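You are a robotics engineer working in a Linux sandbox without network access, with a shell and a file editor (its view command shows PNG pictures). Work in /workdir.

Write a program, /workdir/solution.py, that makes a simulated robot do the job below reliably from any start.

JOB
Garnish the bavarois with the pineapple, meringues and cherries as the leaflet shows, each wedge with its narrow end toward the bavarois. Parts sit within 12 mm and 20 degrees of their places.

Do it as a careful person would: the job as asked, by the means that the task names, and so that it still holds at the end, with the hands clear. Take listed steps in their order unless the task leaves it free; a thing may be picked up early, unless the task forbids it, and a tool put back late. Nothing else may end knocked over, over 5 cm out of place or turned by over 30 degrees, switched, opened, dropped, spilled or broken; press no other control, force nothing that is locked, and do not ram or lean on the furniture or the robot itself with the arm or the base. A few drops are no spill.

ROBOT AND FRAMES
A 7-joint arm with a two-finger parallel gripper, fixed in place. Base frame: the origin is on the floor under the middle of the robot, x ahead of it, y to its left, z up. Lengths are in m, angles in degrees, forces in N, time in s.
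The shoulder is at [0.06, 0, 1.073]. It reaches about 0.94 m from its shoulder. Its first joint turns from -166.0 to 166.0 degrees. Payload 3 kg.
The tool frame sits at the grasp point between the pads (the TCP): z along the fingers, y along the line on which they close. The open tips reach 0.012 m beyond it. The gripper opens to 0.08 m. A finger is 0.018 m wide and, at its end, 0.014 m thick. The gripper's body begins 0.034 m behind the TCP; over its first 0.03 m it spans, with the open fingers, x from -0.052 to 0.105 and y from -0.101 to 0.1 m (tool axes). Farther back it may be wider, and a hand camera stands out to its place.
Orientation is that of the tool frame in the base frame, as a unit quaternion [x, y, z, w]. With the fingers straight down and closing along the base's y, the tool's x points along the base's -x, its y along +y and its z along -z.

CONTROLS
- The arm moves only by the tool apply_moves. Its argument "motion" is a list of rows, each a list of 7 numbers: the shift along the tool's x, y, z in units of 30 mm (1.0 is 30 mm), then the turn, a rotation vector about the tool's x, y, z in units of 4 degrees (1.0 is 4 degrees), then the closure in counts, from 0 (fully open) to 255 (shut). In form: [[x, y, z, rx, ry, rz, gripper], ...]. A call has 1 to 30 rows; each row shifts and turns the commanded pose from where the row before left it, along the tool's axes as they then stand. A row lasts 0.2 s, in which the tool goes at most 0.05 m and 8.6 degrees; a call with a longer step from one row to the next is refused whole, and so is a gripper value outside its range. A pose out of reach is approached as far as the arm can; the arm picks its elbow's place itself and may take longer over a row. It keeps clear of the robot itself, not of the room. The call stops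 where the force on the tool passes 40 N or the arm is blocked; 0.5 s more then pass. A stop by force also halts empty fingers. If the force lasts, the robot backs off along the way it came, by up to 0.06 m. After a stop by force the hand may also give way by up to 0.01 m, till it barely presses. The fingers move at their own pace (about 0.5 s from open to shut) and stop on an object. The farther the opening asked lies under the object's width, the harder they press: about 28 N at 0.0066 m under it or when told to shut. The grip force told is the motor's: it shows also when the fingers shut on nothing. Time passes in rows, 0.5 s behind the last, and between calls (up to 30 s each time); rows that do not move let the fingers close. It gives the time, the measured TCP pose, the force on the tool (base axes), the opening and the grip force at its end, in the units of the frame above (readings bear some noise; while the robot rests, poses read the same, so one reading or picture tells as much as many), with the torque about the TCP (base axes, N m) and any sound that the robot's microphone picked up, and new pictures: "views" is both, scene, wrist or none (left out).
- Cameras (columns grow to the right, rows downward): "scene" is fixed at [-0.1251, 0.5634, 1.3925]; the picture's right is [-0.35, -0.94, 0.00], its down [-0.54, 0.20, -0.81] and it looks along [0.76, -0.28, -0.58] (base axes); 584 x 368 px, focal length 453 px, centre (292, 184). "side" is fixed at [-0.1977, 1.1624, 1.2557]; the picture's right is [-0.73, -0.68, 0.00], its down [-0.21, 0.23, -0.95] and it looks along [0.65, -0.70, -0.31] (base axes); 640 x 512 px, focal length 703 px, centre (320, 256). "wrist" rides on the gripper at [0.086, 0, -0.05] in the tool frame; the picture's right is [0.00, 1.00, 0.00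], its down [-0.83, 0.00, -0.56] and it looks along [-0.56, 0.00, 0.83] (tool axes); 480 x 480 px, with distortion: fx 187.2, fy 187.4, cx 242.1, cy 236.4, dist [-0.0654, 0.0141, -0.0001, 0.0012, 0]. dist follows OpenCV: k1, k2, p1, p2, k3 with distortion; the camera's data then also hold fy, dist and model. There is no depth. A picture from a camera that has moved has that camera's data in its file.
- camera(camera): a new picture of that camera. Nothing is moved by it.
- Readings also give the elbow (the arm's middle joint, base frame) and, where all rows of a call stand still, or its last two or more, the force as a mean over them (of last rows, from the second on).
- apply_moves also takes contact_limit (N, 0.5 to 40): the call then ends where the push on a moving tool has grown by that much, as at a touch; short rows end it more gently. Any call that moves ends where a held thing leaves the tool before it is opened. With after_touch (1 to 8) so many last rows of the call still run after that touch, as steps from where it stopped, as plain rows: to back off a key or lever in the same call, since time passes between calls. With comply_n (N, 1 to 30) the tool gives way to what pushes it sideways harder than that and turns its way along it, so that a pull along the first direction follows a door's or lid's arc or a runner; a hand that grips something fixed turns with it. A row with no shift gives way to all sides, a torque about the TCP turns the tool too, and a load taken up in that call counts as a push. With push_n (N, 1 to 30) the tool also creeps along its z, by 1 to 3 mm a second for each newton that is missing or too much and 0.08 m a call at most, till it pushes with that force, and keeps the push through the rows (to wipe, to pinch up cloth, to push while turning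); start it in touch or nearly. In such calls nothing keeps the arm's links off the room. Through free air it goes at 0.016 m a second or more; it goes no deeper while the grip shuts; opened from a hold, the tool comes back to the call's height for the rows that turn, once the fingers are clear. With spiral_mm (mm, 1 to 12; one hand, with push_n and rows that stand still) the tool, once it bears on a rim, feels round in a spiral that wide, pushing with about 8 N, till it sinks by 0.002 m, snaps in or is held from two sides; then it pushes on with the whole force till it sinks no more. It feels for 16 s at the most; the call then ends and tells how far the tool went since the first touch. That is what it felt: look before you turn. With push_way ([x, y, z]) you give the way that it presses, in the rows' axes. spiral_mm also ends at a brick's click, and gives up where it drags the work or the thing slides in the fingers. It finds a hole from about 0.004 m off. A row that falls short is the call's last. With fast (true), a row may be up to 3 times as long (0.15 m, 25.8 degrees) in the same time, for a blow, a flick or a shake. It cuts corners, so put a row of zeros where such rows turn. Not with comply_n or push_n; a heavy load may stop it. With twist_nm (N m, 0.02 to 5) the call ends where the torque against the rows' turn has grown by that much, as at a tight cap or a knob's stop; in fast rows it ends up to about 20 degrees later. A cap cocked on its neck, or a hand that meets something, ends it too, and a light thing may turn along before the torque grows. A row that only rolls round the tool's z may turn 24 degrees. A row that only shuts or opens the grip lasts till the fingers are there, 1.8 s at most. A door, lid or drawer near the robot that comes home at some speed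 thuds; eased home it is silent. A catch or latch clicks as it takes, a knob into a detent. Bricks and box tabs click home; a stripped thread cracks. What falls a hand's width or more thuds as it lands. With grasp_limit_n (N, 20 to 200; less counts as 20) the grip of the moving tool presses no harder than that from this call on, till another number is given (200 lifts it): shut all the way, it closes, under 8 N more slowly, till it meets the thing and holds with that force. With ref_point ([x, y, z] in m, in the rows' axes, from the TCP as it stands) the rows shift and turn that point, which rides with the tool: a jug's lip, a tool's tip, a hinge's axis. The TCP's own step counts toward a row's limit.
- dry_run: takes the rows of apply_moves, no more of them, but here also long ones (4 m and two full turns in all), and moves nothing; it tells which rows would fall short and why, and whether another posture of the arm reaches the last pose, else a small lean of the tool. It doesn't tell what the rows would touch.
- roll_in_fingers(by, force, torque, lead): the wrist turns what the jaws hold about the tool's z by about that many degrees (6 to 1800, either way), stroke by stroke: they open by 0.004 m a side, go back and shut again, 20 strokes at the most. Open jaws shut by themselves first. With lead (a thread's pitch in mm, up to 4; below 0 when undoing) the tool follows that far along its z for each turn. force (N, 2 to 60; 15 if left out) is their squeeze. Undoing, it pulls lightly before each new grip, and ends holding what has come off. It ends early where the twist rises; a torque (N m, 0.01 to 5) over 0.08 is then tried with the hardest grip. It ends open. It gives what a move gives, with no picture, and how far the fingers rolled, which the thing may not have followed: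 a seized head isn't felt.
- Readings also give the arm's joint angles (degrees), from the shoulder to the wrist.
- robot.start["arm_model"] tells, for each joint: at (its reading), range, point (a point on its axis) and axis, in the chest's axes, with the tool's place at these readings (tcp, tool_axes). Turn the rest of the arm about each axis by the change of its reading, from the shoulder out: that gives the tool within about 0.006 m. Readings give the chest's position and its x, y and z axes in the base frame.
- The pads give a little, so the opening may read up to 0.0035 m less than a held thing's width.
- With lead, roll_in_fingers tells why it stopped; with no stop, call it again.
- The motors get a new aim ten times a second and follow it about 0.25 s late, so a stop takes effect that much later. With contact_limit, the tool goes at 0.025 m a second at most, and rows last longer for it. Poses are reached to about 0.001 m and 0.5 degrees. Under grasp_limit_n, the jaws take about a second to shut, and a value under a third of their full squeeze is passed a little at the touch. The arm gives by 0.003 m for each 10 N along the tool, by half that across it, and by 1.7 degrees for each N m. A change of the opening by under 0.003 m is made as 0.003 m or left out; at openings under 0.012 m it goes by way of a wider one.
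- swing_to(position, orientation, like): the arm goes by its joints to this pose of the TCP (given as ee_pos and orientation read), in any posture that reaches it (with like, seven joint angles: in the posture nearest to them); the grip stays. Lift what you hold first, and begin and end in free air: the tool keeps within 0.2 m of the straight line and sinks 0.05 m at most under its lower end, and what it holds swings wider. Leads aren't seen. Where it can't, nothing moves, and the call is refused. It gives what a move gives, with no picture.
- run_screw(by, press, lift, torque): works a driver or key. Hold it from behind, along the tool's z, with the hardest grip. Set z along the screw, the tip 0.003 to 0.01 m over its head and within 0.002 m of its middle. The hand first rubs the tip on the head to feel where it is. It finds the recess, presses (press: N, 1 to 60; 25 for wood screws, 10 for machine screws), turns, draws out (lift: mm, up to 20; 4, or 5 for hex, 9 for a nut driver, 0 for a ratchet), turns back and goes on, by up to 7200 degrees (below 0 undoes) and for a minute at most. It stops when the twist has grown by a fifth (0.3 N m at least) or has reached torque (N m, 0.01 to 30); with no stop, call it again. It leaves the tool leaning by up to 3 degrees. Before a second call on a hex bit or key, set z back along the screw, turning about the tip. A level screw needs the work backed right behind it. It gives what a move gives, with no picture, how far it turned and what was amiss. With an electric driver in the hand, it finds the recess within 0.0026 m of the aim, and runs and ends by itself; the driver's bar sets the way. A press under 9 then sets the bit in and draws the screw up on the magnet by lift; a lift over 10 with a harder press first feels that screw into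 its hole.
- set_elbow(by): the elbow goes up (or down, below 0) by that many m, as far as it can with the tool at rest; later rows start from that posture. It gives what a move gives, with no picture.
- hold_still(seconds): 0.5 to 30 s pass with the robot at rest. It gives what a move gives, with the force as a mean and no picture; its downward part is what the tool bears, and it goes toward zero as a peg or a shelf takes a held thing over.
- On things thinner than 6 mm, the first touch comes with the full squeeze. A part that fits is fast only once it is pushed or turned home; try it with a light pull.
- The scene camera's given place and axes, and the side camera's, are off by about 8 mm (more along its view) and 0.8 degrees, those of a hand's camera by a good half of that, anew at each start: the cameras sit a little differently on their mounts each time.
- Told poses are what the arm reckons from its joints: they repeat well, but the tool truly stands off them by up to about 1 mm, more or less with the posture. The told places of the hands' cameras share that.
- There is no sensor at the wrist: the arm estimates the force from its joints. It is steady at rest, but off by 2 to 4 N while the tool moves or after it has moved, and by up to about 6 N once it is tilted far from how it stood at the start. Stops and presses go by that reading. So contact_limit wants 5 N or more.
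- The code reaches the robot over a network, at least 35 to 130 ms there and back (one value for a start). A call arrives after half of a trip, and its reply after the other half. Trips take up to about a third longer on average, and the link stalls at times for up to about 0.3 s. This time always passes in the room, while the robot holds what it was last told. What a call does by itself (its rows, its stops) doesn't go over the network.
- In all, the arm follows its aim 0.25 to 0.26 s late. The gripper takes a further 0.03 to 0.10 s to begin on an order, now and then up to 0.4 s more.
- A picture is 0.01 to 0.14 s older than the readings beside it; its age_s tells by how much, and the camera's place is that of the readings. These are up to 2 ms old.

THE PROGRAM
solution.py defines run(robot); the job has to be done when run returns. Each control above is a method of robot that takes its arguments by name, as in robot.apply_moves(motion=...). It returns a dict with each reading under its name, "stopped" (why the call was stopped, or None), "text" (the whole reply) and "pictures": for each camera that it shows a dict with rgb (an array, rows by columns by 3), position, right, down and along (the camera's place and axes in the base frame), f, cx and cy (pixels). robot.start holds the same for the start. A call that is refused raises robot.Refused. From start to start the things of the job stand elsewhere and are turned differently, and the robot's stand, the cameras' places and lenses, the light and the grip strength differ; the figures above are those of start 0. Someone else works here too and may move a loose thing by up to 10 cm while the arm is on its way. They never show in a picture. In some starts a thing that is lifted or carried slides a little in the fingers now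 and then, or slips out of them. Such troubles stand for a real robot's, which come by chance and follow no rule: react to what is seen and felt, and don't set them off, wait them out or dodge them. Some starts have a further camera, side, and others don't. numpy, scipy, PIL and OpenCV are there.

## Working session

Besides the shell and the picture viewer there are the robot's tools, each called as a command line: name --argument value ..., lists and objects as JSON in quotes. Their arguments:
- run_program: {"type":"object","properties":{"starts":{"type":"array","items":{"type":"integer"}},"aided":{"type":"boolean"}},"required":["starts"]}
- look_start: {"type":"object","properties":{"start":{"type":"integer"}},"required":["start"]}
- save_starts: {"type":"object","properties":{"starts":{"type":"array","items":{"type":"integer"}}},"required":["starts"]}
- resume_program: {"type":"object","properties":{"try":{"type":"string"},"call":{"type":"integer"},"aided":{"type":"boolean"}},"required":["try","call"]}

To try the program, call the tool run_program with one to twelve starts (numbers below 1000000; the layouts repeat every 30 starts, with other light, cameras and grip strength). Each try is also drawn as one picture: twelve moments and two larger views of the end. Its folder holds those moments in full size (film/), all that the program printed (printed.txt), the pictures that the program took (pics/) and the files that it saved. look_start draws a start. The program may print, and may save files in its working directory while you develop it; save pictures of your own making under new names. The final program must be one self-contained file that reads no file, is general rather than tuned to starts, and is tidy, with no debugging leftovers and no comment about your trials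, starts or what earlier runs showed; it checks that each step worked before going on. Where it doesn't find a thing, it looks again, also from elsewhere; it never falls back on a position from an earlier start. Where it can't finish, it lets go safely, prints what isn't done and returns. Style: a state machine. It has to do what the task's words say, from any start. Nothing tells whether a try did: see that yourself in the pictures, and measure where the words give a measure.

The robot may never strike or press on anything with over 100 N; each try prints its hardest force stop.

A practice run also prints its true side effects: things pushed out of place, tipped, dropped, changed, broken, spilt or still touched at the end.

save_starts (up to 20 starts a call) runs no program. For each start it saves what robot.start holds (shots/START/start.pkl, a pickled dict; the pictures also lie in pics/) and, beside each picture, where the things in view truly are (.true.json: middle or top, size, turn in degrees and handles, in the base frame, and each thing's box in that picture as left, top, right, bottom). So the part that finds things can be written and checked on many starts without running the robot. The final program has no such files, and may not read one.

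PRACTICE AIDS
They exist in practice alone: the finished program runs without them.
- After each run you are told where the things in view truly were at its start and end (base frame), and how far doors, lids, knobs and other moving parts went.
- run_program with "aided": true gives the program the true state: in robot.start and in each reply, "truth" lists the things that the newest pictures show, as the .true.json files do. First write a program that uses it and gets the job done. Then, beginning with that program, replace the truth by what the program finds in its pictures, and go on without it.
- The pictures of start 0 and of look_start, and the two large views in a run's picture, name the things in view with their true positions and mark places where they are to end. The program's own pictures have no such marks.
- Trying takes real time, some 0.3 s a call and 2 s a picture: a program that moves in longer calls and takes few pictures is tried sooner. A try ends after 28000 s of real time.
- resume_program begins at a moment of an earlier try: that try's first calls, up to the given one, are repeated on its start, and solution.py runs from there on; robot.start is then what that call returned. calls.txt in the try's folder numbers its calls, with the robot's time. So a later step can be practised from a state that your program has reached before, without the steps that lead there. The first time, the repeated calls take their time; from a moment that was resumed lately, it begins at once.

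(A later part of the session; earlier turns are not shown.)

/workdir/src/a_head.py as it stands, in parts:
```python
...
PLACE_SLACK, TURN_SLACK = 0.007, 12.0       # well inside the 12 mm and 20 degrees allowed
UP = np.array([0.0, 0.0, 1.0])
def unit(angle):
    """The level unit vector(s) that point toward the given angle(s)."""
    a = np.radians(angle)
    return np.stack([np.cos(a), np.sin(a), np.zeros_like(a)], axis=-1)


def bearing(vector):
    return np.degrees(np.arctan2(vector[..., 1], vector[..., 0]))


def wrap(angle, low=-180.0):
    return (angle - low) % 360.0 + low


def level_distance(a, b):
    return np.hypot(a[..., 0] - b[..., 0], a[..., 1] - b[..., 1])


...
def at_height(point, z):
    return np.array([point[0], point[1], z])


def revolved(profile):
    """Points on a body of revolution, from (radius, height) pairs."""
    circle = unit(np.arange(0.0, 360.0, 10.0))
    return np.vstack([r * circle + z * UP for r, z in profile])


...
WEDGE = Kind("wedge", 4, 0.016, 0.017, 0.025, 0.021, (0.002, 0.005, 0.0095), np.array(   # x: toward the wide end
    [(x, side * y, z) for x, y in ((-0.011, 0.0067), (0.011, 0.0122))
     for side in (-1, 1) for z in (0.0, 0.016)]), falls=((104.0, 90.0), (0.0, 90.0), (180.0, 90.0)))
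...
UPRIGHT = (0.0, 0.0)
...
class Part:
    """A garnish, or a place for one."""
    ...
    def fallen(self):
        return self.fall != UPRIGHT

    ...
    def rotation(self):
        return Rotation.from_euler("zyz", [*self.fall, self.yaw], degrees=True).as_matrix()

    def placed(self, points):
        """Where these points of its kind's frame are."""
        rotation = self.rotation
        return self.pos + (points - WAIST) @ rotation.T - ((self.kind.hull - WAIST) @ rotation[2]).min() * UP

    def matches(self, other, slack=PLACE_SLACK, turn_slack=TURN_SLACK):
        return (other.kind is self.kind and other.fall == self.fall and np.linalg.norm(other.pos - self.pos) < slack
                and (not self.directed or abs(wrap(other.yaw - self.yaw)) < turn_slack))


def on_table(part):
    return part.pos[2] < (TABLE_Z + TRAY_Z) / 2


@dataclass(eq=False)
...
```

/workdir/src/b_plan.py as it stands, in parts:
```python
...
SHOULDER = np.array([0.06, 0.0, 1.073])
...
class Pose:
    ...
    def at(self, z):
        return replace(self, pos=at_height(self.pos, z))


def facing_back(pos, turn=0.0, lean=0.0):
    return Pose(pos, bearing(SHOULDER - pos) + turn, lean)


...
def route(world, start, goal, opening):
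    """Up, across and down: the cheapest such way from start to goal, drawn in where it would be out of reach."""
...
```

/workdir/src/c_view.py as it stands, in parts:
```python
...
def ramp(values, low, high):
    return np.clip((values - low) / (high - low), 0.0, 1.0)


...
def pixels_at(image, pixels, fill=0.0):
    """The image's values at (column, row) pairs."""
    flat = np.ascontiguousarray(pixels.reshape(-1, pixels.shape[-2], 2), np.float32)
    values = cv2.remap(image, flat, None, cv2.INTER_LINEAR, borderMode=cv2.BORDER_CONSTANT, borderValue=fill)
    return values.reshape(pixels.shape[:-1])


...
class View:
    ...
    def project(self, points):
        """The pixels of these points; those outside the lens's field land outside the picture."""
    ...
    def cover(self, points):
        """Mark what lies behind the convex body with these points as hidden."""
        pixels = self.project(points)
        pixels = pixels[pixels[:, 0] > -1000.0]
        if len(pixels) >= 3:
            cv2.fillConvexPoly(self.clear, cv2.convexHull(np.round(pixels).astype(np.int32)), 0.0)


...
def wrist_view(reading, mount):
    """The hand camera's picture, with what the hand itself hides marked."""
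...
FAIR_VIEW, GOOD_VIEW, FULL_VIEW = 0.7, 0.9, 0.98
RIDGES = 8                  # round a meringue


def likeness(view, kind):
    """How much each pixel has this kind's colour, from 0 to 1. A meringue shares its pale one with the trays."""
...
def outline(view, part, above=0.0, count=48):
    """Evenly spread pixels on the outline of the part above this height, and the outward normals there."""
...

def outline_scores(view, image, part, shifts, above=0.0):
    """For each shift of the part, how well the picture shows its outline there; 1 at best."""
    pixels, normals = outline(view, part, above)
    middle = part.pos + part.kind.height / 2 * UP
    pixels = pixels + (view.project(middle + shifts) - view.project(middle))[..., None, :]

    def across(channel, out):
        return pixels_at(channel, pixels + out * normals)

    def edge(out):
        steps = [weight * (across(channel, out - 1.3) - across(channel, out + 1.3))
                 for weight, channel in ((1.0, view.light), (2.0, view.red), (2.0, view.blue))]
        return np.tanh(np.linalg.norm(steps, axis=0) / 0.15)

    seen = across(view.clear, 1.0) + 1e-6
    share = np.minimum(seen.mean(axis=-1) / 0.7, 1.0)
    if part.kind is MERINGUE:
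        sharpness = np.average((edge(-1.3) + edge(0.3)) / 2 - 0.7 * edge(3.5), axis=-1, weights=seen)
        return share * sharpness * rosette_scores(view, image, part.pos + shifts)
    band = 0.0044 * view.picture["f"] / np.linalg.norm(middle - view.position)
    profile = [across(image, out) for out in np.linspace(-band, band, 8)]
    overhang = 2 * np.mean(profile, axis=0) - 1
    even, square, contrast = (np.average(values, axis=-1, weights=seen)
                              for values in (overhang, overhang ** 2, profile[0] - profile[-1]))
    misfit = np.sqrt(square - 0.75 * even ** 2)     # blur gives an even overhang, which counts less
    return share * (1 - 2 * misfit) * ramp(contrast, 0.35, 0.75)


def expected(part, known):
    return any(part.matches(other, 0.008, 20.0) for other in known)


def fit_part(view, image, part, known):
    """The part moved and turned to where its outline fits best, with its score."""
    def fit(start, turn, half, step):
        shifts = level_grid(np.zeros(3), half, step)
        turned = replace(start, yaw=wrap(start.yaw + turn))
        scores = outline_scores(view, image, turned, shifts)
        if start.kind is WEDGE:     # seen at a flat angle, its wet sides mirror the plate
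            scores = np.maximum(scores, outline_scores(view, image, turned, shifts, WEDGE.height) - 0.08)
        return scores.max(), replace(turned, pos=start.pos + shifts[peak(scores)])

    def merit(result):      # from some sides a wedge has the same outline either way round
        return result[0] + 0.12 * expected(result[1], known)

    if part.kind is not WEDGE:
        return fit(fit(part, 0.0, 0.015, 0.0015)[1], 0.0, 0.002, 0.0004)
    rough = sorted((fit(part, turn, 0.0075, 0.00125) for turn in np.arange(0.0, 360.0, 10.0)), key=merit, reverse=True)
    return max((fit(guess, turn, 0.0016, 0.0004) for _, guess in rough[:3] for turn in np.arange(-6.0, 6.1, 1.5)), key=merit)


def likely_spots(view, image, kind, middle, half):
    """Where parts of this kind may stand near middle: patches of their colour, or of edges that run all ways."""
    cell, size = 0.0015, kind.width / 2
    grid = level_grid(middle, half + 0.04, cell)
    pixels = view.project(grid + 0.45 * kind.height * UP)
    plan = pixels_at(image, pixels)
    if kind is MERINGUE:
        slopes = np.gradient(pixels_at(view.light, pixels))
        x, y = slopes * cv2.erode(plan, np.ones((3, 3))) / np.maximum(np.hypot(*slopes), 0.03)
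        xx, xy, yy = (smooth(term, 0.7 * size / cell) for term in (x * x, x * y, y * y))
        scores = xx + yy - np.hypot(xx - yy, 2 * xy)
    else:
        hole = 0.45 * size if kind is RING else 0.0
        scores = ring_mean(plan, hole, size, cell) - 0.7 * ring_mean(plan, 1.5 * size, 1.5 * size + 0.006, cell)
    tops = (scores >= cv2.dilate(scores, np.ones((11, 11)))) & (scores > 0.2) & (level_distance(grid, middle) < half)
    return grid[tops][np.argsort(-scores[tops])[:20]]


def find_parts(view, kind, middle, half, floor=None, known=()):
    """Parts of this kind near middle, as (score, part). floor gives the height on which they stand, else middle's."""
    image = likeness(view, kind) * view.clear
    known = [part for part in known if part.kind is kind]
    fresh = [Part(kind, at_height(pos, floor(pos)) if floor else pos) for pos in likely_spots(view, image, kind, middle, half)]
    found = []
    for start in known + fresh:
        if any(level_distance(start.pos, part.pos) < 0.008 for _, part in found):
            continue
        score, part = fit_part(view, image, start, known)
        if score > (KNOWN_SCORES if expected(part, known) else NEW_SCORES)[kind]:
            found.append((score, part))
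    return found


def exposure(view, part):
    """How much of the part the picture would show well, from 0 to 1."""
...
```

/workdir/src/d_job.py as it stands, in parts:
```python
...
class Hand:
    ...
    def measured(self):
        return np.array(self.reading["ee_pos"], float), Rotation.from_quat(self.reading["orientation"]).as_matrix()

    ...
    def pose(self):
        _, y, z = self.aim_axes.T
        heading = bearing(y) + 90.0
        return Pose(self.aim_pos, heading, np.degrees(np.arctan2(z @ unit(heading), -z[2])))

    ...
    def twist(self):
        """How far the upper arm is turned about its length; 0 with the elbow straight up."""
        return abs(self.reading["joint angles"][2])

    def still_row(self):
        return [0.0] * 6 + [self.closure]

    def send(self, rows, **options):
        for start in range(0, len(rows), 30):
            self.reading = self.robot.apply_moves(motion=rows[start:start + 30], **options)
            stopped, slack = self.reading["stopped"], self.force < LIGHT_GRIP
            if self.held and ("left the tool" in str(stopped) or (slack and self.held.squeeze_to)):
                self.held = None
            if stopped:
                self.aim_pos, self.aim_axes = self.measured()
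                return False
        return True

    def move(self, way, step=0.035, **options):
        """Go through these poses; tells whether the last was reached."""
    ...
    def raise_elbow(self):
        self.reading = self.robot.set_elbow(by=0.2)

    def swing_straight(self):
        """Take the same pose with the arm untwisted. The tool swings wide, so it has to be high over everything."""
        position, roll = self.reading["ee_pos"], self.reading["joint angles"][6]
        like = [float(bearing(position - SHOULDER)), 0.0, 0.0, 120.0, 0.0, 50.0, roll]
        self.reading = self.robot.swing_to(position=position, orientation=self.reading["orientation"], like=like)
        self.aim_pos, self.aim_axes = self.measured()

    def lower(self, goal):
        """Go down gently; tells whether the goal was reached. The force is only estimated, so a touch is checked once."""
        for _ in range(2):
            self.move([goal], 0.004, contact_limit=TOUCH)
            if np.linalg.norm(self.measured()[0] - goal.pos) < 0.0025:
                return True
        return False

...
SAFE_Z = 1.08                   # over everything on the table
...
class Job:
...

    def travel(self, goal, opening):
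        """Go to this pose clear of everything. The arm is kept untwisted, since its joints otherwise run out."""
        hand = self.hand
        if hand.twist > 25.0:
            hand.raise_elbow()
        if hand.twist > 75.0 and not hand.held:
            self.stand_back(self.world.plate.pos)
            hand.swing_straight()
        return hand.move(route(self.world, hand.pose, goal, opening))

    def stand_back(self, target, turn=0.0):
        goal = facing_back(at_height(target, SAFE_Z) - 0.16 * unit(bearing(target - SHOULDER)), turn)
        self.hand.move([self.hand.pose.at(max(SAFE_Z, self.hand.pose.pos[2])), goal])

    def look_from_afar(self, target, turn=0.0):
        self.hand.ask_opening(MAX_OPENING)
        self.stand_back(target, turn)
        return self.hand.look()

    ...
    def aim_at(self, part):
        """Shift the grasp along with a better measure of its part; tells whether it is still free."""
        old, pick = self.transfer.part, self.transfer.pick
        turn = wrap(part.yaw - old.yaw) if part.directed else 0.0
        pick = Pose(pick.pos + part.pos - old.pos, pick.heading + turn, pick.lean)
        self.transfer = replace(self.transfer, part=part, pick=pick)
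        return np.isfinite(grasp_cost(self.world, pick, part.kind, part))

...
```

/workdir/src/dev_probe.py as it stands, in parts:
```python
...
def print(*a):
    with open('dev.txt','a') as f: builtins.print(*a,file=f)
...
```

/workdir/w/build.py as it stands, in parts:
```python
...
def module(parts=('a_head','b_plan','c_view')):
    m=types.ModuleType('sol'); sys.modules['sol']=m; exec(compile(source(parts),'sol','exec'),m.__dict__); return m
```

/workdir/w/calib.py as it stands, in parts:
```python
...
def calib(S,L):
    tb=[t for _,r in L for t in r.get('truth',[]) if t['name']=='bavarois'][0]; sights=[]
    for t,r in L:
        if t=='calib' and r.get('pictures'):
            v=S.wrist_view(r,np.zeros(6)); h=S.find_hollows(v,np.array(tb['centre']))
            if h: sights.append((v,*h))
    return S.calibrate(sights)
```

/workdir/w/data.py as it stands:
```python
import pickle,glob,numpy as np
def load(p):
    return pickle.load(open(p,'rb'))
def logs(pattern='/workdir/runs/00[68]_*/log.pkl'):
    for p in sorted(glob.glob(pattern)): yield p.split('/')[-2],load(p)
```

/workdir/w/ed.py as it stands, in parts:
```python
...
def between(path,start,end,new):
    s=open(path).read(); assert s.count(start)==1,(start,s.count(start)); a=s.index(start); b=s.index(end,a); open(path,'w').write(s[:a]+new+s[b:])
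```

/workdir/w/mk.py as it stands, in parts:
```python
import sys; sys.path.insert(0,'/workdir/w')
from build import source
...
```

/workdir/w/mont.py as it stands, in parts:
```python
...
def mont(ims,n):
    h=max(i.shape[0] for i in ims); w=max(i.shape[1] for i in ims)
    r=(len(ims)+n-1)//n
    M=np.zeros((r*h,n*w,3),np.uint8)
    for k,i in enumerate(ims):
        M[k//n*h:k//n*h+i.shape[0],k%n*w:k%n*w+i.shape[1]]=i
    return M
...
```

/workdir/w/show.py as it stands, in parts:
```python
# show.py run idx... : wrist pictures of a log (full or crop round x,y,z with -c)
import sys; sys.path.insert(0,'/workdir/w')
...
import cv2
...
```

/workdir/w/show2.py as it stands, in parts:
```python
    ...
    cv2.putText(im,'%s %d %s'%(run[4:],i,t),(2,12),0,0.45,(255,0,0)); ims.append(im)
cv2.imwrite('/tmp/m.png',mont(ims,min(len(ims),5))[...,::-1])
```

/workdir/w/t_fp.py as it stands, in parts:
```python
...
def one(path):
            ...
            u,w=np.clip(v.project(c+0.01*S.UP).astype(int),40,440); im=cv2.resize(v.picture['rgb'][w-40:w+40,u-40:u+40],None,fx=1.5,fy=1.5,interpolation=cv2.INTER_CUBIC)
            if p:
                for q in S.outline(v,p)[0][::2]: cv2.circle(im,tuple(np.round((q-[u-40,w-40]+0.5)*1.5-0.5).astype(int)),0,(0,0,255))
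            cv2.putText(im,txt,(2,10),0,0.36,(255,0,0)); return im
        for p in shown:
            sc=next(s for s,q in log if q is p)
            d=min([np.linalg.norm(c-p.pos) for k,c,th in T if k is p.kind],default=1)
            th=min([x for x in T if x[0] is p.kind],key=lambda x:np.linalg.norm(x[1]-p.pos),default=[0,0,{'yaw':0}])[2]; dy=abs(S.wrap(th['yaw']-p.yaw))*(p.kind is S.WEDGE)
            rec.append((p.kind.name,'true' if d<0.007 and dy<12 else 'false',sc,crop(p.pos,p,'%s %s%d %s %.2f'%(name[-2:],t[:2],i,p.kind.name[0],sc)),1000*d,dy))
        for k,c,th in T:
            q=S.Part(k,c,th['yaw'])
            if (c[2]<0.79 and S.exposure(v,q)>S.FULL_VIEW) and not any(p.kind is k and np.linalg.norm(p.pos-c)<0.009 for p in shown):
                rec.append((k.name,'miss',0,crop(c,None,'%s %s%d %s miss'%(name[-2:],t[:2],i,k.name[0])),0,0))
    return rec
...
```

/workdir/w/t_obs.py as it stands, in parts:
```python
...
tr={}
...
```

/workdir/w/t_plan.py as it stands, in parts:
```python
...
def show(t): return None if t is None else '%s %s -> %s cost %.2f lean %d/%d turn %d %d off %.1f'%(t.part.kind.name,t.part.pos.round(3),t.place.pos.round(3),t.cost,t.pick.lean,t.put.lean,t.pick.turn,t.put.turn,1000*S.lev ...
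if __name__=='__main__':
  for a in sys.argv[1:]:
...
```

```bash
cd /workdir && cat > /tmp/e3.py <<'E'
import sys; sys.path.insert(0,'/workdir/w'); from ed import *
sub(D,'''        return abs(self.reading["joint angles"][2])
''','''        return abs(self.reading["joint angles"][2])

    @property
    def wound_up(self):
        """Whether the upper arm or the forearm is turned so far that the joints would soon run out."""
        return self.twist > 75.0 or abs(self.reading["joint angles"][4]) > 135.0
''')
sub(D,'''            if stopped:
''','''            if stopped or "out of reach" in self.reading["text"]:
''')
between(D,"    def swing_straight(self):","    def lower(self",'''    def unwind(self, goal):
        """Swing to this pose with the arm straightened. The tool swings wide, so the pose has to be high over everything."""
        like = [float(bearing(goal.pos - SHOULDER)), 0.0, 0.0, 120.0, 0.0, 50.0, 0.0]
        self.reading = self.robot.swing_to(position=goal.pos.tolist(), like=like,
                                           orientation=Rotation.from_matrix(goal.axes).as_quat().tolist())
        self.aim_pos, self.aim_axes = self.measured()

''')
between(D,"    def travel(self, goal, opening):","    def look_from_afar",'''    def travel(self, goal, opening):
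        """Go to this pose clear of everything, with the arm kept from winding up; tells whether that worked."""
        hand = self.hand
        if hand.twist > 25.0:
            hand.raise_elbow()
        if hand.wound_up and not hand.held:
            hand.unwind(self.stand_back(self.world.plate.pos))
        return hand.move(route(self.world, hand.pose, goal, opening))

    def stand_back(self, target, turn=0.0):
        """Go high up, short of this point; gives the pose aimed at."""
        goal = facing_back(at_height(target, SAFE_Z) - 0.16 * unit(bearing(target - SHOULDER)), turn)
        self.hand.move([self.hand.pose.at(max(SAFE_Z, self.hand.pose.pos[2])), goal])
        return goal

''')
E
python3 /tmp/e3.py; cat > w/mkfallen.py <<'E'
# collects (picture, truth) of wedges and meringues: fallen from the topple probe, upright from everywhere
import sys; sys.path.insert(0,'/workdir/w')
from data import *; from build import *; from calib import calib
import pickle
S=module(); out=[]
N={'pineapple wedge':S.WEDGE,'meringue':S.MERINGUE}
for path in sorted(sum((glob.glob(f'/workdir/runs/{p}*/log.pkl') for p in sys.argv[1].split(',')),[])):
    L=load(path); mount,site,e=calib(S,L); seen=set()
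    for i,(t,r) in enumerate(L):
        if not r.get('pictures') or t in('start','overview','calib'): continue
        v=None; items=[]
        for th in r['truth']:
            k=N.get(th['name'])
            if not k or 'tilt' not in th: continue
            c=np.array(th['centre']); 
            if c[2]>0.78: continue
            if v is None:
                v=S.wrist_view(r,mount); v.cover(site.pos+S.revolved([(S.FOOT_RADIUS-0.002,S.PLATE_Z),(S.TOP_RADIUS+0.001,S.TOP_Z)]))
            z=0.748 if S.level_distance(c,site.pos)<0.13 else 0.744
            if S.exposure(v,S.Part(k,S.at_height(c,z)))>0.9: items.append((k.name,S.at_height(c,z),th['yaw'],th['tilt'],c[2]))
        if items: out.append((path.split('/')[-2],i,t,{k:r[k] for k in('pictures','orientation','opening','ee_pos')},mount,site.pos,items))
pickle.dump(out,open(sys.argv[2],'wb'))
import collections; print(collections.Counter((x[0],x[3]>60) for o in out for x in o[-1]))
E
python3 w/mkfallen.py 033 /tmp/fallen.pkl; cat > w/showf.py <<'E'
import sys; sys.path.insert(0,'/workdir/w')
from data import *; from build import *; from mont import mont
import pickle,cv2
S=module(); D=pickle.load(open('/tmp/fallen.pkl','rb')); X=[(o,x) for o in D for x in o[-1] if x[0]==sys.argv[1] and x[3]>60]; ims=[]
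for o,x in X[::max(1,len(X)//40)][:40]:
    v=S.wrist_view(o[3],o[4]); c=x[1]+0.011*S.UP; m=v.project(c); d=np.linalg.norm(c-v.position); h=0.025*187/d
    im=cv2.warpAffine(v.picture['rgb'],np.array([[h/70,0,m[0]-h],[0,h/70,m[1]-h]]),(140,140),flags=cv2.INTER_CUBIC|cv2.WARP_INVERSE_MAP)
    cv2.putText(im,'%s %d d%d t%d'%(o[0][9:],o[1],1000*d,x[3]),(2,12),0,0.4,(255,0,0)); ims.append(im)
cv2.imwrite('/tmp/m.png',mont(ims,8)[...,::-1])
E
python3 w/showf.py meringue
```

```text
Counter({('wedge', False): 235, ('meringue', True): 153, ('wedge', True): 127, ('meringue', False): 111})
```

View /tmp/m.png

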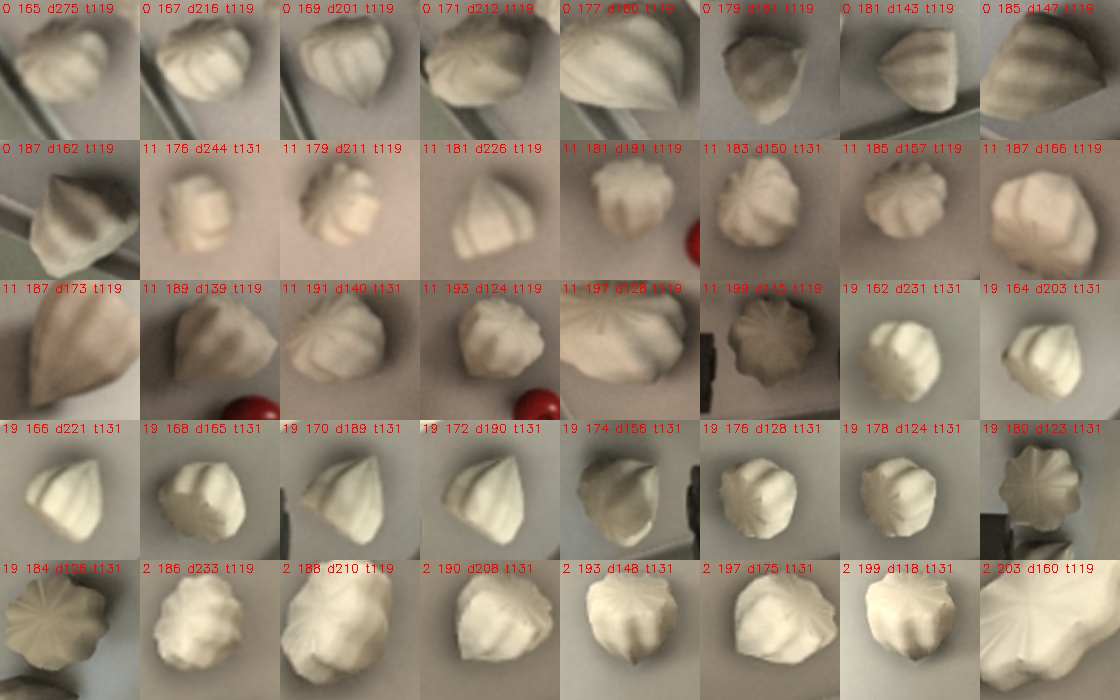

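```bash
cd /workdir && python3 w/mkfallen.py 031_start2,031_start4 /tmp/upright.pkl; cat > w/t_fall.py <<'E'
import sys,os,time; sys.path.insert(0,'/workdir/w')
from data import *; from build import *; from mont import mont
import pickle,cv2,collections
from multiprocessing import Pool
cv2.setNumThreads(1)
S=module(); exec(open(sys.argv[1]).read(),S.__dict__); KIND=sys.argv[2]; K={'meringue':S.MERINGUE,'wedge':S.WEDGE}[KIND]
D=pickle.load(open('/tmp/fallen.pkl','rb'))+pickle.load(open('/tmp/upright.pkl','rb'))[::int(os.environ.get('SKIP',6))]
def one(o):
    X=[x for x in o[-1] if x[0]==KIND]
    if not X: return []
    v=S.wrist_view(o[3],o[4]); v.cover(o[5]+S.revolved([(S.FOOT_RADIUS-0.002,S.PLATE_Z),(S.TOP_RADIUS+0.001,S.TOP_Z)])); im=S.likeness(v,K)*v.clear; out=[]
    for x in X:
        st=S.Part(K,x[1]+[0.002,-0.002,0]); fits=[S.fit_part(v,im,S.replace(st,fall=f),[]) for f in (S.UPRIGHT,*K.falls)]
        out.append((o[0],o[1],o[2],x,np.linalg.norm(x[1]-v.position),[(s,p.pos,p.yaw,p.fall) for s,p in fits]))
    return out
if __name__=='__main__':
    t0=time.time(); R=sum(Pool(2).map(one,D,4),[]); pickle.dump(R,open('/tmp/fallres.pkl','wb')); P=[0,5,25,50,75,95,100]
    for name,sel in(('fallen',[r for r in R if r[3][3]>60]),('upright',[r for r in R if r[3][3]<10])):
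        u=np.array([r[5][0][0] for r in sel]); f=np.array([max(s[0] for s in r[5][1:]) for r in sel])
        print(name,len(sel),'\n  up  ',np.percentile(u,P).round(2),'\n  fall',np.percentile(f,P).round(2),'\n  diff',np.percentile(f-u,P).round(2))
    G=collections.defaultdict(list)
    for r in R:
        if r[3][3]>60: G[r[0],tuple(r[3][1].round(2))].append((*max(r[5][1:],key=lambda s:s[0]),r[3][1],r[3][3]))
    for k,g in G.items():
        if len(g)<4: continue
        m=1 if KIND=='meringue' else 2
        mean=np.degrees(np.angle(sum(max(x[0],0)**2*np.exp(1j*m*np.radians(x[2])) for x in g)))/m; off=np.array([[(x[1]-x[4])@S.unit(mean),(x[1]-x[4])@S.unit(mean+90)] for x in g])*1000
        print(k[0][9:],g[0][5],'off',np.median(off,0).round(1),'mad',np.median(np.abs(off-np.median(off,0)),0).round(1),' '.join('%d'%(S.wrap(m*(x[2]-mean))/m)+('' if m==1 else 'fwn'[K.falls.index(x[3])]) for x in g))
    print('%.0fs'%(time.time()-t0))
E
cat > /tmp/v1.py <<'E'
def rosette_scores(view, image, part, shifts):
    angles = np.arange(0.0, 360.0, 45.0 / RIDGES)
    rings = ((0.0125,0.002),(0.0132,0.005),(0.0128, 0.008), (0.0115, 0.011), (0.0098, 0.014), (0.008, 0.017), (0.006, 0.02))
    rings, slope = (rings[:5], 10.0) if part.fallen else (rings[2:], 31.5)
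    points = part.placed(np.array([r * unit(angles) + z * UP for r, z in rings]))
    sight = view.position - points.mean(axis=(0, 1))
    normals = (np.cos(np.radians(slope)) * unit(angles) + np.sin(np.radians(slope)) * UP) @ part.rotation.T
    facing = normals @ sight > 0.35 * np.linalg.norm(sight)
    if facing.sum() < 8: return np.zeros(shifts.shape[:-1])
    pixels = view.project(points + shifts[..., None, None, :])
    light = pixels_at(view.light, pixels)
    ripple = light - (np.roll(light, 4, axis=-1) + np.roll(light, -4, axis=-1)) / 2
    def nearby_mean(values):
        return uniform_filter1d(values.mean(axis=-2), 17, mode="wrap")[..., facing]
    in_step = np.abs(nearby_mean(ripple * np.exp(1j * RIDGES * np.radians(angles))))
    ridged = (in_step / (np.sqrt(np.abs(nearby_mean(ripple ** 2))) + 0.01)).mean(axis=-1)
    pale = pixels_at(image, pixels)[..., facing].mean(axis=(-2, -1))
    return ridged / 0.4 * ramp(pale, 0.4, 0.8)
import inspect as _i
_src=open('/workdir/src/c_view.py').read()
_s=_src[_src.index('def outline_scores'):_src.index('def likely_spots')]
_s=_s.replace('rosette_scores(view, image, part.pos + shifts)','rosette_scores(view, image, part, shifts)').replace('if part.kind is not WEDGE:','if not part.directed:').replace('if start.kind is WEDGE:','if start.kind is WEDGE and not start.fallen:')
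exec(_s)
E
python3 w/t_fall.py /tmp/v1.py meringue
```

```text
Counter({('meringue', False): 413, ('wedge', False): 368})
fallen 153 
  up   [0.1  0.12 0.16 0.2  0.24 0.31 0.4 ] 
  fall [0.27 0.32 0.39 0.44 0.52 0.64 0.79] 
  diff [0.05 0.12 0.19 0.25 0.3  0.42 0.52]
upright 185 
  up   [0.25 0.33 0.41 0.48 0.56 0.63 0.68] 
  fall [0.2  0.27 0.35 0.43 0.54 0.66 0.73] 
  diff [-0.29 -0.2  -0.13 -0.07  0.06  0.2   0.27]
0 119 off [-3.5 -1.8] mad [1.1 1.5] 4 -30 5 12 14 8 -18 -4
0 119 off [-3.8 -1.1] mad [1.3 0.8] 5 14 15 8 -53 9 11 -3 -1
0 119 off [-4.8  2.6] mad [0.3 0.5] 0 -6 -14 -23 -7 -3 22 26
11 119 off [-4.3  2.5] mad [0.3 0.5] 133 -19 -16 10 7 9 -20 -15 4 -178 7
11 119 off [-4.2 -1.4] mad [0.4 0.3] 17 9 9 5 5 2 -10 -16 -24
11 131 off [-3.9 -0.6] mad [0.3 0.3] -17 -7 -26 0 0 0 23 -14 27 7 13
11 119 off [-4.1  0.8] mad [0.3 0.2] -9 0 -2 -1 0 1 21 -5 5
19 119 off [-5.9  0.4] mad [0.9 0.1] 85 -2 0 -8 -3 -4 -7 -5 -4 -13
19 131 off [-4.8 -1. ] mad [0.3 0.6] 16 2 -1 5 -4 -6 0 -9 0 -9
19 131 off [-3.7 -1.4] mad [0.4 0.4] 8 0 1 8 -1 -25 -36 10 10 17 11 5
2 119 off [-4.3  1.6] mad [0.2 0.5] 2 8 -24 -25
2 131 off [-4.   2.2] mad [0.4 0.8] -7 0 -6 6 0 4 10 4 7 -5 -16
2 131 off [-4.4  1.7] mad [0.5 0.4] -4 -3 -10 -11 2 2 2 12 15
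7 119 off [-5.9  0.5] mad [0.6 0.2] 9 0 -9 0 -4 6 2 -7
7 131 off [-4.   1.7] mad [0.5 0.6] 2 -3 0 0 -1 0 -4 5 13
7 131 off [-4.3 -0.6] mad [0.2 0.6] 4 14 -2 1 5 0 -66 18 -11 0 -9
50s
```

```bash
cd /workdir && cat > w/showfit.py <<'E'
import sys; sys.path.insert(0,'/workdir/w')
from data import *; from build import *; from mont import mont
import pickle,cv2
S=module(); exec(open(sys.argv[1]).read(),S.__dict__); D={(o[0],o[1]):o for f in('fallen','upright') for o in pickle.load(open(f'/tmp/{f}.pkl','rb'))}; R=pickle.load(open('/tmp/fallres.pkl','rb'))
U=lambda r:r[5][0][0]; F=lambda r:max(s[0] for s in r[5][1:]); fallen=lambda r:r[3][3]>60
X=sorted([r for r in R if eval(sys.argv[2])],key=lambda r:eval(sys.argv[3]))[:24]; ims=[]
for r in X:
    o=D[r[0],r[1]]; v=S.wrist_view(o[3],o[4]); c=r[3][1]+0.011*S.UP; m=v.project(c); h=0.03*187/r[4]
    im=cv2.warpAffine(v.picture['rgb'],np.array([[h/95,0,m[0]-h],[0,h/95,m[1]-h]]),(190,190),flags=cv2.INTER_CUBIC|cv2.WARP_INVERSE_MAP)
    K=S.MERINGUE if r[3][0]=='meringue' else S.WEDGE
    for fit,col in((r[5][0],(0,160,0)),(max(r[5][1:],key=lambda s:s[0]),(0,0,255))):
        for q in S.outline(v,S.Part(K,*fit[1:]))[0]: cv2.circle(im,tuple(np.round((q-m+h)*95/h).astype(int)),0,col)
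    cv2.putText(im,'%s %d %s d%d u%.2f f%.2f'%(r[0][9:],r[1],r[2][:2],1000*r[4],U(r),F(r)),(2,12),0,0.38,(255,0,0)); ims.append(im)
cv2.imwrite('/tmp/m.png',mont(ims,6)[...,::-1])
E
python3 w/showfit.py /tmp/v1.py "(fallen(r) and r[4]<0.16 and r[1]%3==0) or (not fallen(r) and F(r)-U(r)>0.17)" "fallen(r)"
```

```text
(no output)
```

View /tmp/m.png

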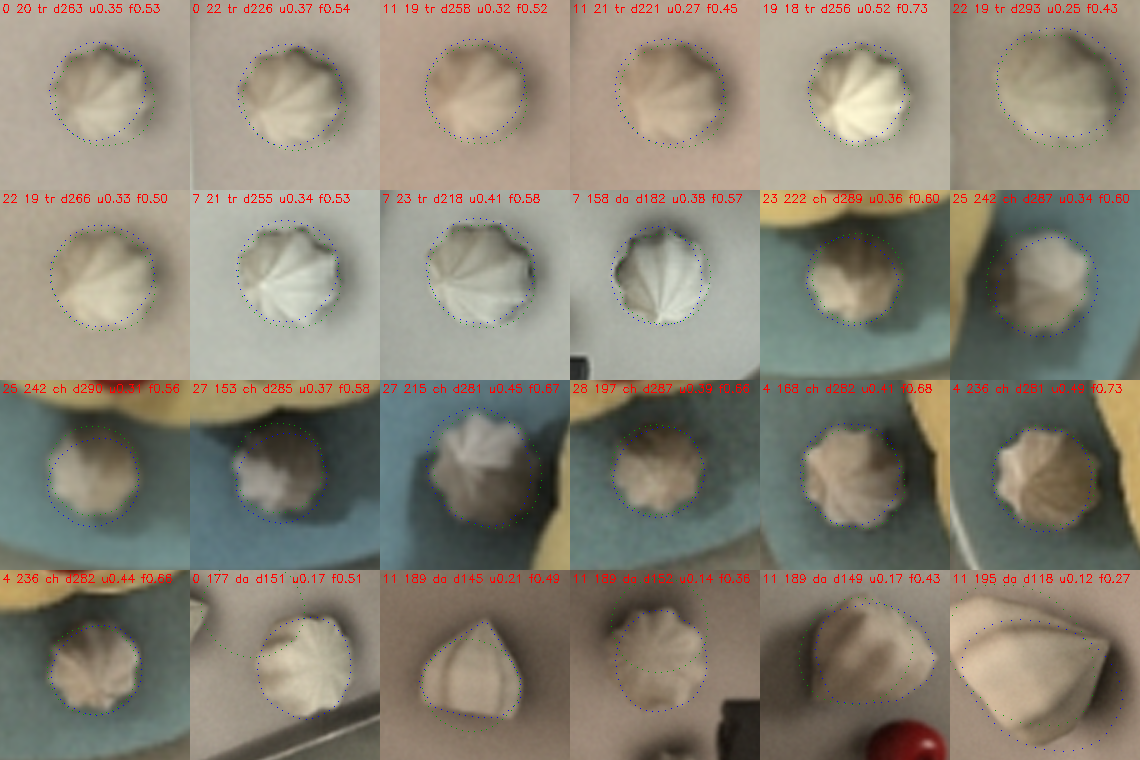

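```bash
cd /workdir && sed 's/return ridged \/ 0.4 \* ramp(pale, 0.4, 0.8)/return ridged \/ 0.4 * ramp(pale, 0.4, 0.8) * ramp(facing.mean(), 0.15, 0.33)/' /tmp/v1.py > /tmp/v2.py; python3 w/t_fall.py /tmp/v2.py meringue | cut -c1-120; cat > /tmp/rule.py <<'E'
import pickle,numpy as np
R=pickle.load(open('/tmp/fallres.pkl','rb'))
for name,sel in(('fallen',[r for r in R if r[3][3]>60]),('upright',[r for r in R if r[3][3]<10])):
    u=np.array([r[5][0][0] for r in sel]); f=np.array([max(s[0] for s in r[5][1:]) for r in sel])
    print(name,[(s,m,int(((u<s)&(f>u+m)).sum())) for s in(0.3,0.35,0.4,1) for m in(0.05,0.1,0.15)],len(sel))
E
python3 /tmp/rule.py
```

```text
fallen 153 
  up   [0.1  0.12 0.16 0.2  0.24 0.31 0.4 ] 
  fall [0.17 0.21 0.31 0.38 0.44 0.52 0.58] 
  diff [-0.05  0.    0.11  0.17  0.24  0.32  0.41]
upright 185 
  up   [0.25 0.33 0.41 0.48 0.56 0.63 0.68] 
  fall [0.16 0.22 0.26 0.29 0.32 0.37 0.45] 
  diff [-0.43 -0.34 -0.26 -0.19 -0.13 -0.05  0.02]
0 119 off [-4.1  0.1] mad [0.7 1.7] 15 2 -10 0 2 7 -19 159
0 119 off [-3.8 -1.1] mad [1.2 0.5] -1 7 11 1 -2 5 4 -10 -8
0 119 off [-5.  1.] mad [0.5 1. ] -16 2 1 -103 8 -17 12 10
11 119 off [-4.7  0.7] mad [0.8 0.5] -2 -3 0 -9 154 -19 -4 0 20 0 -4
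11 119 off [-2.6 -3.7] mad [0.5 1. ] 68 -110 -96 42 -117 -120 43 42 -38
11 131 off [-4.1 -0.7] mad [0.2 0.6] -7 -1 42 -3 -1 -1 69 -16 156 5 -14
11 119 off [-4.1  0.5] mad [0.3 0.2] -2 1 -12 0 1 2 11 -4 7
19 119 off [-5.7 -0.4] mad [1.  0.1] -119 6 9 -6 6 5 2 -3 -3 -3
19 131 off [-4.9 -1.1] mad [0.3 0.5] 16 1 -2 4 -5 -6 0 0 -1 -9
19 131 off [-4.2 -0.6] mad [1.1 0.6] -4 2 0 -6 -4 -1 -102 -5 -1 41 0 60
2 119 off [-5.1  1.7] mad [0.5 0.6] -7 -1 135 -177
2 131 off [-4.4  1.8] mad [0.3 0.5] -124 3 -2 -168 -1 8 -165 15 -4 60 -5
2 131 off [-4.5  1.4] mad [0.2 0.3] -1 0 -7 -8 5 1 8 15 -1
7 119 off [-5.9  0.7] mad [0.6 0.2] 7 0 0 -2 -6 5 0 -9
7 131 off [-4.1  1.5] mad [0.7 1.1] 4 -1 1 1 0 1 -2 7 -15
7 131 off [-4.2 -0.2] mad [0.8 0.7] 35 13 -7 -117 -10 -4 27 -7 16 -4 -46
50s
fallen [(0.3, 0.05, 125), (0.3, 0.1, 115), (0.3, 0.15, 86), (0.35, 0.05, 129), (0.35, 0.1, 119), (0.35, 0.15, 87), (0.4, 0.05, 132), (0.4, 0.1, 120), (0.4, 0.15, 87), (1, 0.05, 132), (1, 0.1, 120), (1, 0.15, 87)] 153
upright [(0.3, 0.05, 0), (0.3, 0.1, 0), (0.3, 0.15, 0), (0.35, 0.05, 0), (0.35, 0.1, 0), (0.35, 0.15, 0), (0.4, 0.05, 0), (0.4, 0.1, 0), (0.4, 0.15, 0), (1, 0.05, 0), (1, 0.1, 0), (1, 0.15, 0)] 185
```

```bash
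cd /workdir && SKIP=4 python3 w/t_fall.py /tmp/v2.py wedge | cut -c1-150; python3 /tmp/rule.py;  python3 w/showfit.py /tmp/v2.py "True" "(F(r)-U(r))*(1 if fallen(r) else -1)"
```

```text
fallen 127 
  up   [0.   0.   0.04 0.17 0.28 0.48 0.67] 
  fall [0.   0.34 0.5  0.61 0.69 0.78 0.86] 
  diff [-0.07  0.1   0.26  0.42  0.55  0.68  0.79]
upright 328 
  up   [0.05 0.49 0.61 0.69 0.76 0.81 0.88] 
  fall [0.01 0.26 0.34 0.42 0.52 0.66 0.83] 
  diff [-0.63 -0.44 -0.36 -0.26 -0.14  0.09  0.24]
0 90 off [-1.1 -0.1] mad [0.4 0.4] 1f -1f 1f 1f -4f -1f -1f 0f 1f 1f
0 90 off [-0.3 -1.2] mad [0.5 0.8] 0n 4f 3f 0f 0f 0f 0w 0f 0f 0f -5f
0 90 off [-1.3 -3. ] mad [0.3 2.3] 0n 0n 8w 3n -4f 0f 0f 0f
0 90 off [-0.6 -0.1] mad [0.4 0.6] 1w 0w 1w 0w 0w -1w 0w 0w 0w -5w
11 90 off [-0.5  1.1] mad [0.4 0.9] 25f 6f 0w -4f 3w 0f -2f -1f -2f 1f -2f 5n
11 90 off [-1.   0.4] mad [0.7 1.3] -1n 2f -1n 1n 0n -5n 2n 1n 0n 1n
19 90 off [ 0.7 -2.1] mad [1.2 0.7] 0n -2n 0n 0n 0f 0n 0n 2n 0f 0n
19 90 off [ 1.2 -0.1] mad [0.4 0.4] -1n 0n 0n 0n 0n -1n 1n 0n -2n 0n
2 90 off [-0.4  0.9] mad [0.6 0.1] 0n 6n 1f 0n 3n -2n -2n 0n
2 90 off [1.8 0.8] mad [0.4 0.7] 0w 0w -4f 1w -4f 3w 0w 0f 4w -1f 3f
7 90 off [-1.8 -0.8] mad [0.3 0.1] 1f 0f 0f 1f -2f
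7 90 off [ 0.5 -0.4] mad [0.6 0.6] 1f 7f 0f 1f 4f 0f -3f 0f 0f -3f
7 90 off [-0.9  1.3] mad [0.5 0.7] -2f -2f 1f -7f -4f 0f 4f 3f 1f 0f 1f 1f
54s
fallen [(0.3, 0.05, 96), (0.3, 0.1, 95), (0.3, 0.15, 93), (0.35, 0.05, 102), (0.35, 0.1, 100), (0.35, 0.15, 96), (0.4, 0.05, 109), (0.4, 0.1, 107), (0.4, 0.15, 102), (1, 0.05, 125), (1, 0.1, 121), (1, 0.15, 114)] 127
upright [(0.3, 0.05, 0), (0.3, 0.1, 0), (0.3, 0.15, 0), (0.35, 0.05, 0), (0.35, 0.1, 0), (0.35, 0.15, 0), (0.4, 0.05, 2), (0.4, 0.1, 2), (0.4, 0.15, 1), (1, 0.05, 25), (1, 0.1, 14), (1, 0.15, 6)] 328
```

View /tmp/m.png

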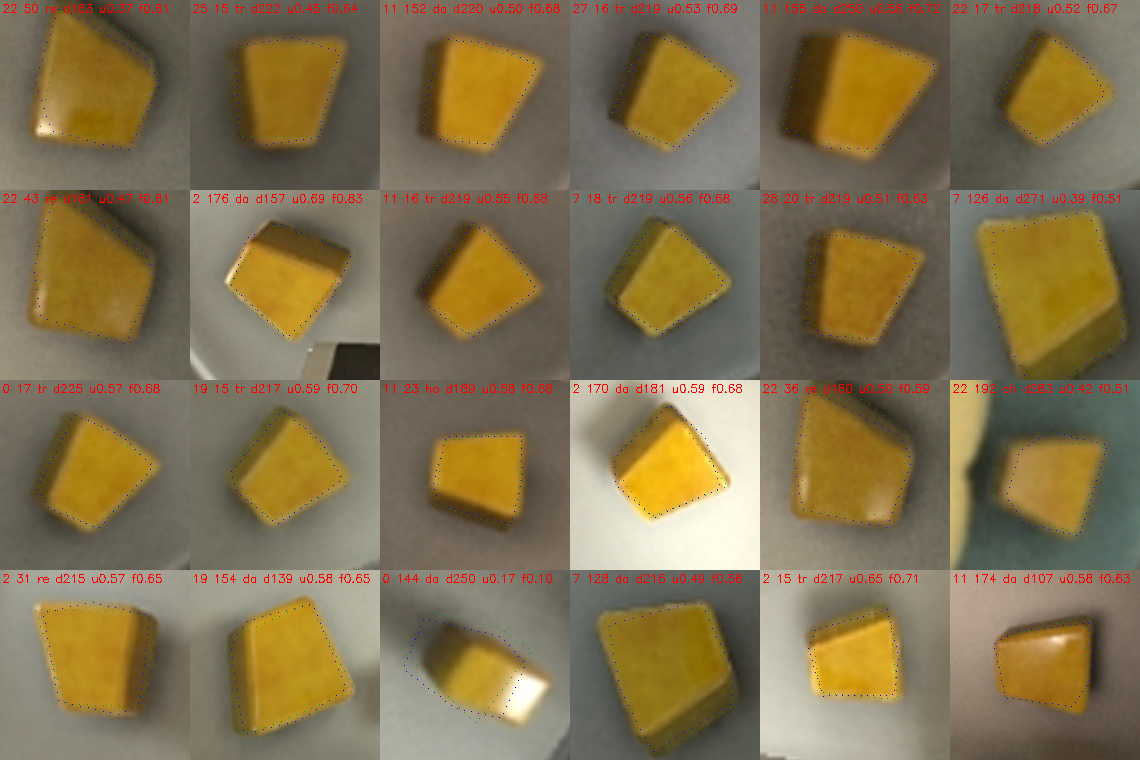

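```bash
cd /workdir && cat > /tmp/e4.py <<'E'
import sys; sys.path.insert(0,'/workdir/w'); from ed import *
between(A,"    def matches(self","def on_table",'''    def matches(self, other, slack=PLACE_SLACK, turn_slack=TURN_SLACK):
        if other.kind is not self.kind or other.fallen != self.fallen or np.linalg.norm(other.pos - self.pos) > slack:
            return False
        if self.fallen:
            return abs(line_angle(other.yaw - self.yaw)) < 30.0
        return not self.directed or abs(wrap(other.yaw - self.yaw)) < turn_slack


''')
sub(A,'''def level_distance(a, b):''','''def line_angle(angle):
    """The angle between two lines, from -90 to 90."""
    return wrap(2 * angle) / 2


def level_distance(a, b):''')
sub(D,"turn = wrap(part.yaw - old.yaw) if","turn = line_angle(part.yaw - old.yaw) if")
between(C,"def rosette_scores","def outline_scores",'''def rosette_scores(view, image, part, shifts):
    """For each shift of a meringue, how much its flank there looks pale and ridged; about 1 for a true one."""
    angles = np.arange(0.0, 360.0, 45.0 / RIDGES)
    rings, slope = (FLANK[:5], 0.18) if part.fallen else (FLANK[2:], 0.61)
    points = part.placed(np.array([r * unit(angles) + z * UP for r, z in rings]))
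    sight = (view.position - points.mean(axis=(0, 1))) @ part.rotation
    facing = (unit(angles) + slope * UP) @ sight > 0.35 * np.hypot(1.0, slope) * np.linalg.norm(sight)
    if not facing.any():
        return 0.0
    pixels = view.project(points + shifts[..., None, None, :])
    light = pixels_at(view.light, pixels)
    ripple = light - (np.roll(light, 4, axis=-1) + np.roll(light, -4, axis=-1)) / 2

    def nearby_mean(values):
        return uniform_filter1d(values.mean(axis=-2), 17, mode="wrap")[..., facing]

    in_step = np.abs(nearby_mean(ripple * np.exp(1j * RIDGES * np.radians(angles))))
    ridged = (in_step / (np.sqrt(np.abs(nearby_mean(ripple ** 2))) + 0.01)).mean(axis=-1)
    pale = pixels_at(image, pixels)[..., facing].mean(axis=(-2, -1))
    return ridged / 0.4 * ramp(pale, 0.4, 0.8) * ramp(facing.mean(), 0.15, 0.33)


''')
sub(C,'''RIDGES = 8                  # round a meringue
''','''STANDING_SCORE = 0.35       # a part that fits this well upright has not fallen
RIDGES = 8                  # round a meringue, over these (radius, height) pairs:
FLANK = ((0.0125, 0.002), (0.0132, 0.005), (0.0128, 0.008), (0.0115, 0.011), (0.0098, 0.014), (0.008, 0.017), (0.006, 0.02))
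''')
sub(C,"rosette_scores(view, image, part.pos + shifts)","rosette_scores(view, image, part, shifts)")
sub(C,"        if start.kind is WEDGE:     # seen","        if start.kind is WEDGE and not start.fallen:    # seen")
sub(C,"        return result[0] + 0.12 * expected(result[1], known)","        return result[0] + 0.12 * (part.kind is WEDGE and expected(result[1], known))")
sub(C,"    if part.kind is not WEDGE:\n        return fit(fit(","    if not part.directed:\n        return fit(fit(")
sub(C,'''def likely_spots(''','''def fit_stance(view, image, part, known):
    """Like fit_part, for a part that may stand or have fallen. It takes a clearly better fit to call it fallen anew."""
    score, standing = fit_part(view, image, replace(part, fall=UPRIGHT), known)
    fits = [(score, standing)]
    if part.fallen or score < STANDING_SCORE:
        for fall in part.kind.falls:
            score, lying = fit_part(view, image, replace(part, fall=fall), known)
            fits.append((score - (0.0 if part.fallen else 0.1), lying))
    return max(fits, key=first)


def likely_spots(''')
sub(C,"        score, part = fit_part(view, image, start, known)\n        if score > (KNOWN","        score, part = fit_stance(view, image, start, known)\n        if score > (KNOWN")
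E
python3 /tmp/e4.py; sed -i "s/rec.append((p.kind.name,'true' if d<0.007 and dy<12 else 'false'/rec.append((p.kind.name+'F'*p.fallen,'true' if d<0.007 and dy<12 and not p.fallen else 'false'/" w/t_fp.py; time python3 w/t_fp.py 031_start2,031_start4 tray,hover,check
```

```text
cherry    true   n 214 [0.61 0.8  0.88 0.91 0.92 0.94 0.95] err [1.4 2.8 4.2] [0. 0. 0.]
meringue  miss   n   1 [0. 0. 0. 0. 0. 0. 0.]
meringue  true   n 214 [0.25 0.34 0.43 0.51 0.57 0.65 0.71] err [1.6 3.  5.8] [0. 0. 0.]
meringueF false  n   1 [0.29 0.29 0.29 0.29 0.29 0.29 0.29]
ring      true   n  49 [0.31 0.36 0.72 0.81 0.84 0.87 0.88] err [1.3 2.1 2.6] [0. 0. 0.]
wedge     true   n 245 [0.41 0.47 0.54 0.65 0.73 0.82 0.89] err [1.4 2.2 4.8] [1.  2.  4.5]
real	8m2.455s
user	14m27.834s
sys	0m5.237s
```

```bash
cd /workdir && grep -v "^   !" runs/032_start1/dev.txt | sed -n 4,22p | cut -c1-140; python3 w/show.py 032_start1 28 32 36 && python3 w/t_obs.py 032_start1 14 28 32 36 | cut -c1-330
```

```text
   42   22 choose  > approach wedge [-0.067  0.476  0.744] -> [0.217 0.568 0.748] cost 0.37 lean 20 h 16.4 turn -13 105
   49   22 approach> align    err [-0.6 -0.7] y-1 n 4514
   51   24 align   > grasp    err [-0.8 -0.7] y0 n 4514
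   58   26 grasp   > carry    open 24.3/17.6 rel [-0.9 -0.5  8.9] tilt 0
   DROP at [0.0735, 0.5458, 0.8095] None set()
   61   30 carry   > recover  open 21.3/0.1 rel [-34.2  44.7  31.9] tilt 0
   66   31 recover > choose    n 2414
   66   35 choose  > search   
  167   35 search  > choose    n 2414
  167   89 choose  > approach wedge [0.024 0.463 0.744] -> [0.413 0.567 0.748] cost 0.51 lean 20 h 16.4 turn -81 -58
  174   89 approach> align    err [-1.3  0.2] y-0 n 2414
  176   91 align   > grasp    err [-1.1  0.2] y-0 n 2414
  182   93 grasp   > carry    open 24.3/17.4 rel [0.7 0.3 9.5] tilt 1
   DROP at [0.1429, 0.5321, 0.8493] None {(' wedge', 0.119, 0.529, 0.753, 90)}
  185   97 carry   > recover  open 21.3/0.2 rel [-10.1   0.4  98.8] tilt 90
  191   98 recover > choose    n 1414
  191  102 choose  > search   
  320  102 search  > choose    n 3414
  320  176 choose  > approach wedge [0.032 0.537 0.744] -> [0.217 0.568 0.748] cost 0.39 lean 20 h 16.4 turn 95 105
16 tray [('r', [-1, 620, 744], 0), ('w', [-67, 476, 744], 92), ('w', [33, 536, 744], -162), ('w', [-57, 548, 744], -68), ('w', [23, 464, 744], 8)]
   truth [('r', [-1, 619, 751], -8.0, 0), ('w', [23, 465, 752], 12.0, 0), ('m', [627, 638, 757], 9.0, 0), ('c', [646, 521, 753], 9.0, 0), ('w', [-67, 477, 752], 92.0, 0), ('m', [538, 624, 757], 9.0, 0), ('c', [557, 506, 753], 9.0, 0), ('w', [33, 536, 752], -163.0, 0), ('m', [637, 577, 757], 9.0, 0), ('c', [655, 468, 753], 9.0, 0
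34 recover [('r', [-2, 620, 744], 0), ('w', [21, 464, 744], 12), ('w', [-58, 549, 744], -66)]
   truth [('r', [-1, 619, 751], -8.0, 0), ('w', [23, 465, 752], 12.0, 0), ('m', [627, 638, 757], 9.0, 0), ('c', [646, 521, 753], 9.0, 0), ('w', [28, 526, 768], 124.0, 0), ('m', [538, 624, 757], 9.0, 0), ('c', [557, 506, 753], 9.0, 0), ('w', [33, 536, 752], -163.0, 0), ('m', [637, 577, 757], 9.0, 0), ('c', [655, 468, 753], 9.0, 0
34 recover [('r', [-2, 620, 744], 0), ('w', [21, 464, 744], 12), ('w', [-58, 549, 744], -66)]
   truth [('r', [-1, 619, 751], -8.0, 0), ('w', [23, 465, 752], 12.0, 0), ('m', [627, 638, 757], 9.0, 0), ('c', [646, 521, 753], 9.0, 0), ('w', [28, 526, 768], 124.0, 0), ('m', [538, 624, 757], 9.0, 0), ('c', [557, 506, 753], 9.0, 0), ('w', [33, 536, 752], -163.0, 0), ('m', [637, 577, 757], 9.0, 0), ('c', [655, 468, 753], 9.0, 0
36 search [('r', [-1, 619, 744], 0), ('w', [-58, 549, 744], -67), ('w', [22, 464, 744], 12)]
   truth [('r', [-1, 619, 751], -8.0, 0), ('w', [23, 465, 752], 12.0, 0), ('m', [627, 638, 757], 9.0, 0), ('c', [646, 521, 753], 9.0, 0), ('w', [28, 526, 768], 124.0, 0), ('m', [538, 624, 757], 9.0, 0), ('c', [557, 506, 753], 9.0, 0), ('w', [33, 536, 752], -163.0, 0), ('m', [637, 577, 757], 9.0, 0), ('c', [655, 468, 753], 9.0, 0
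```

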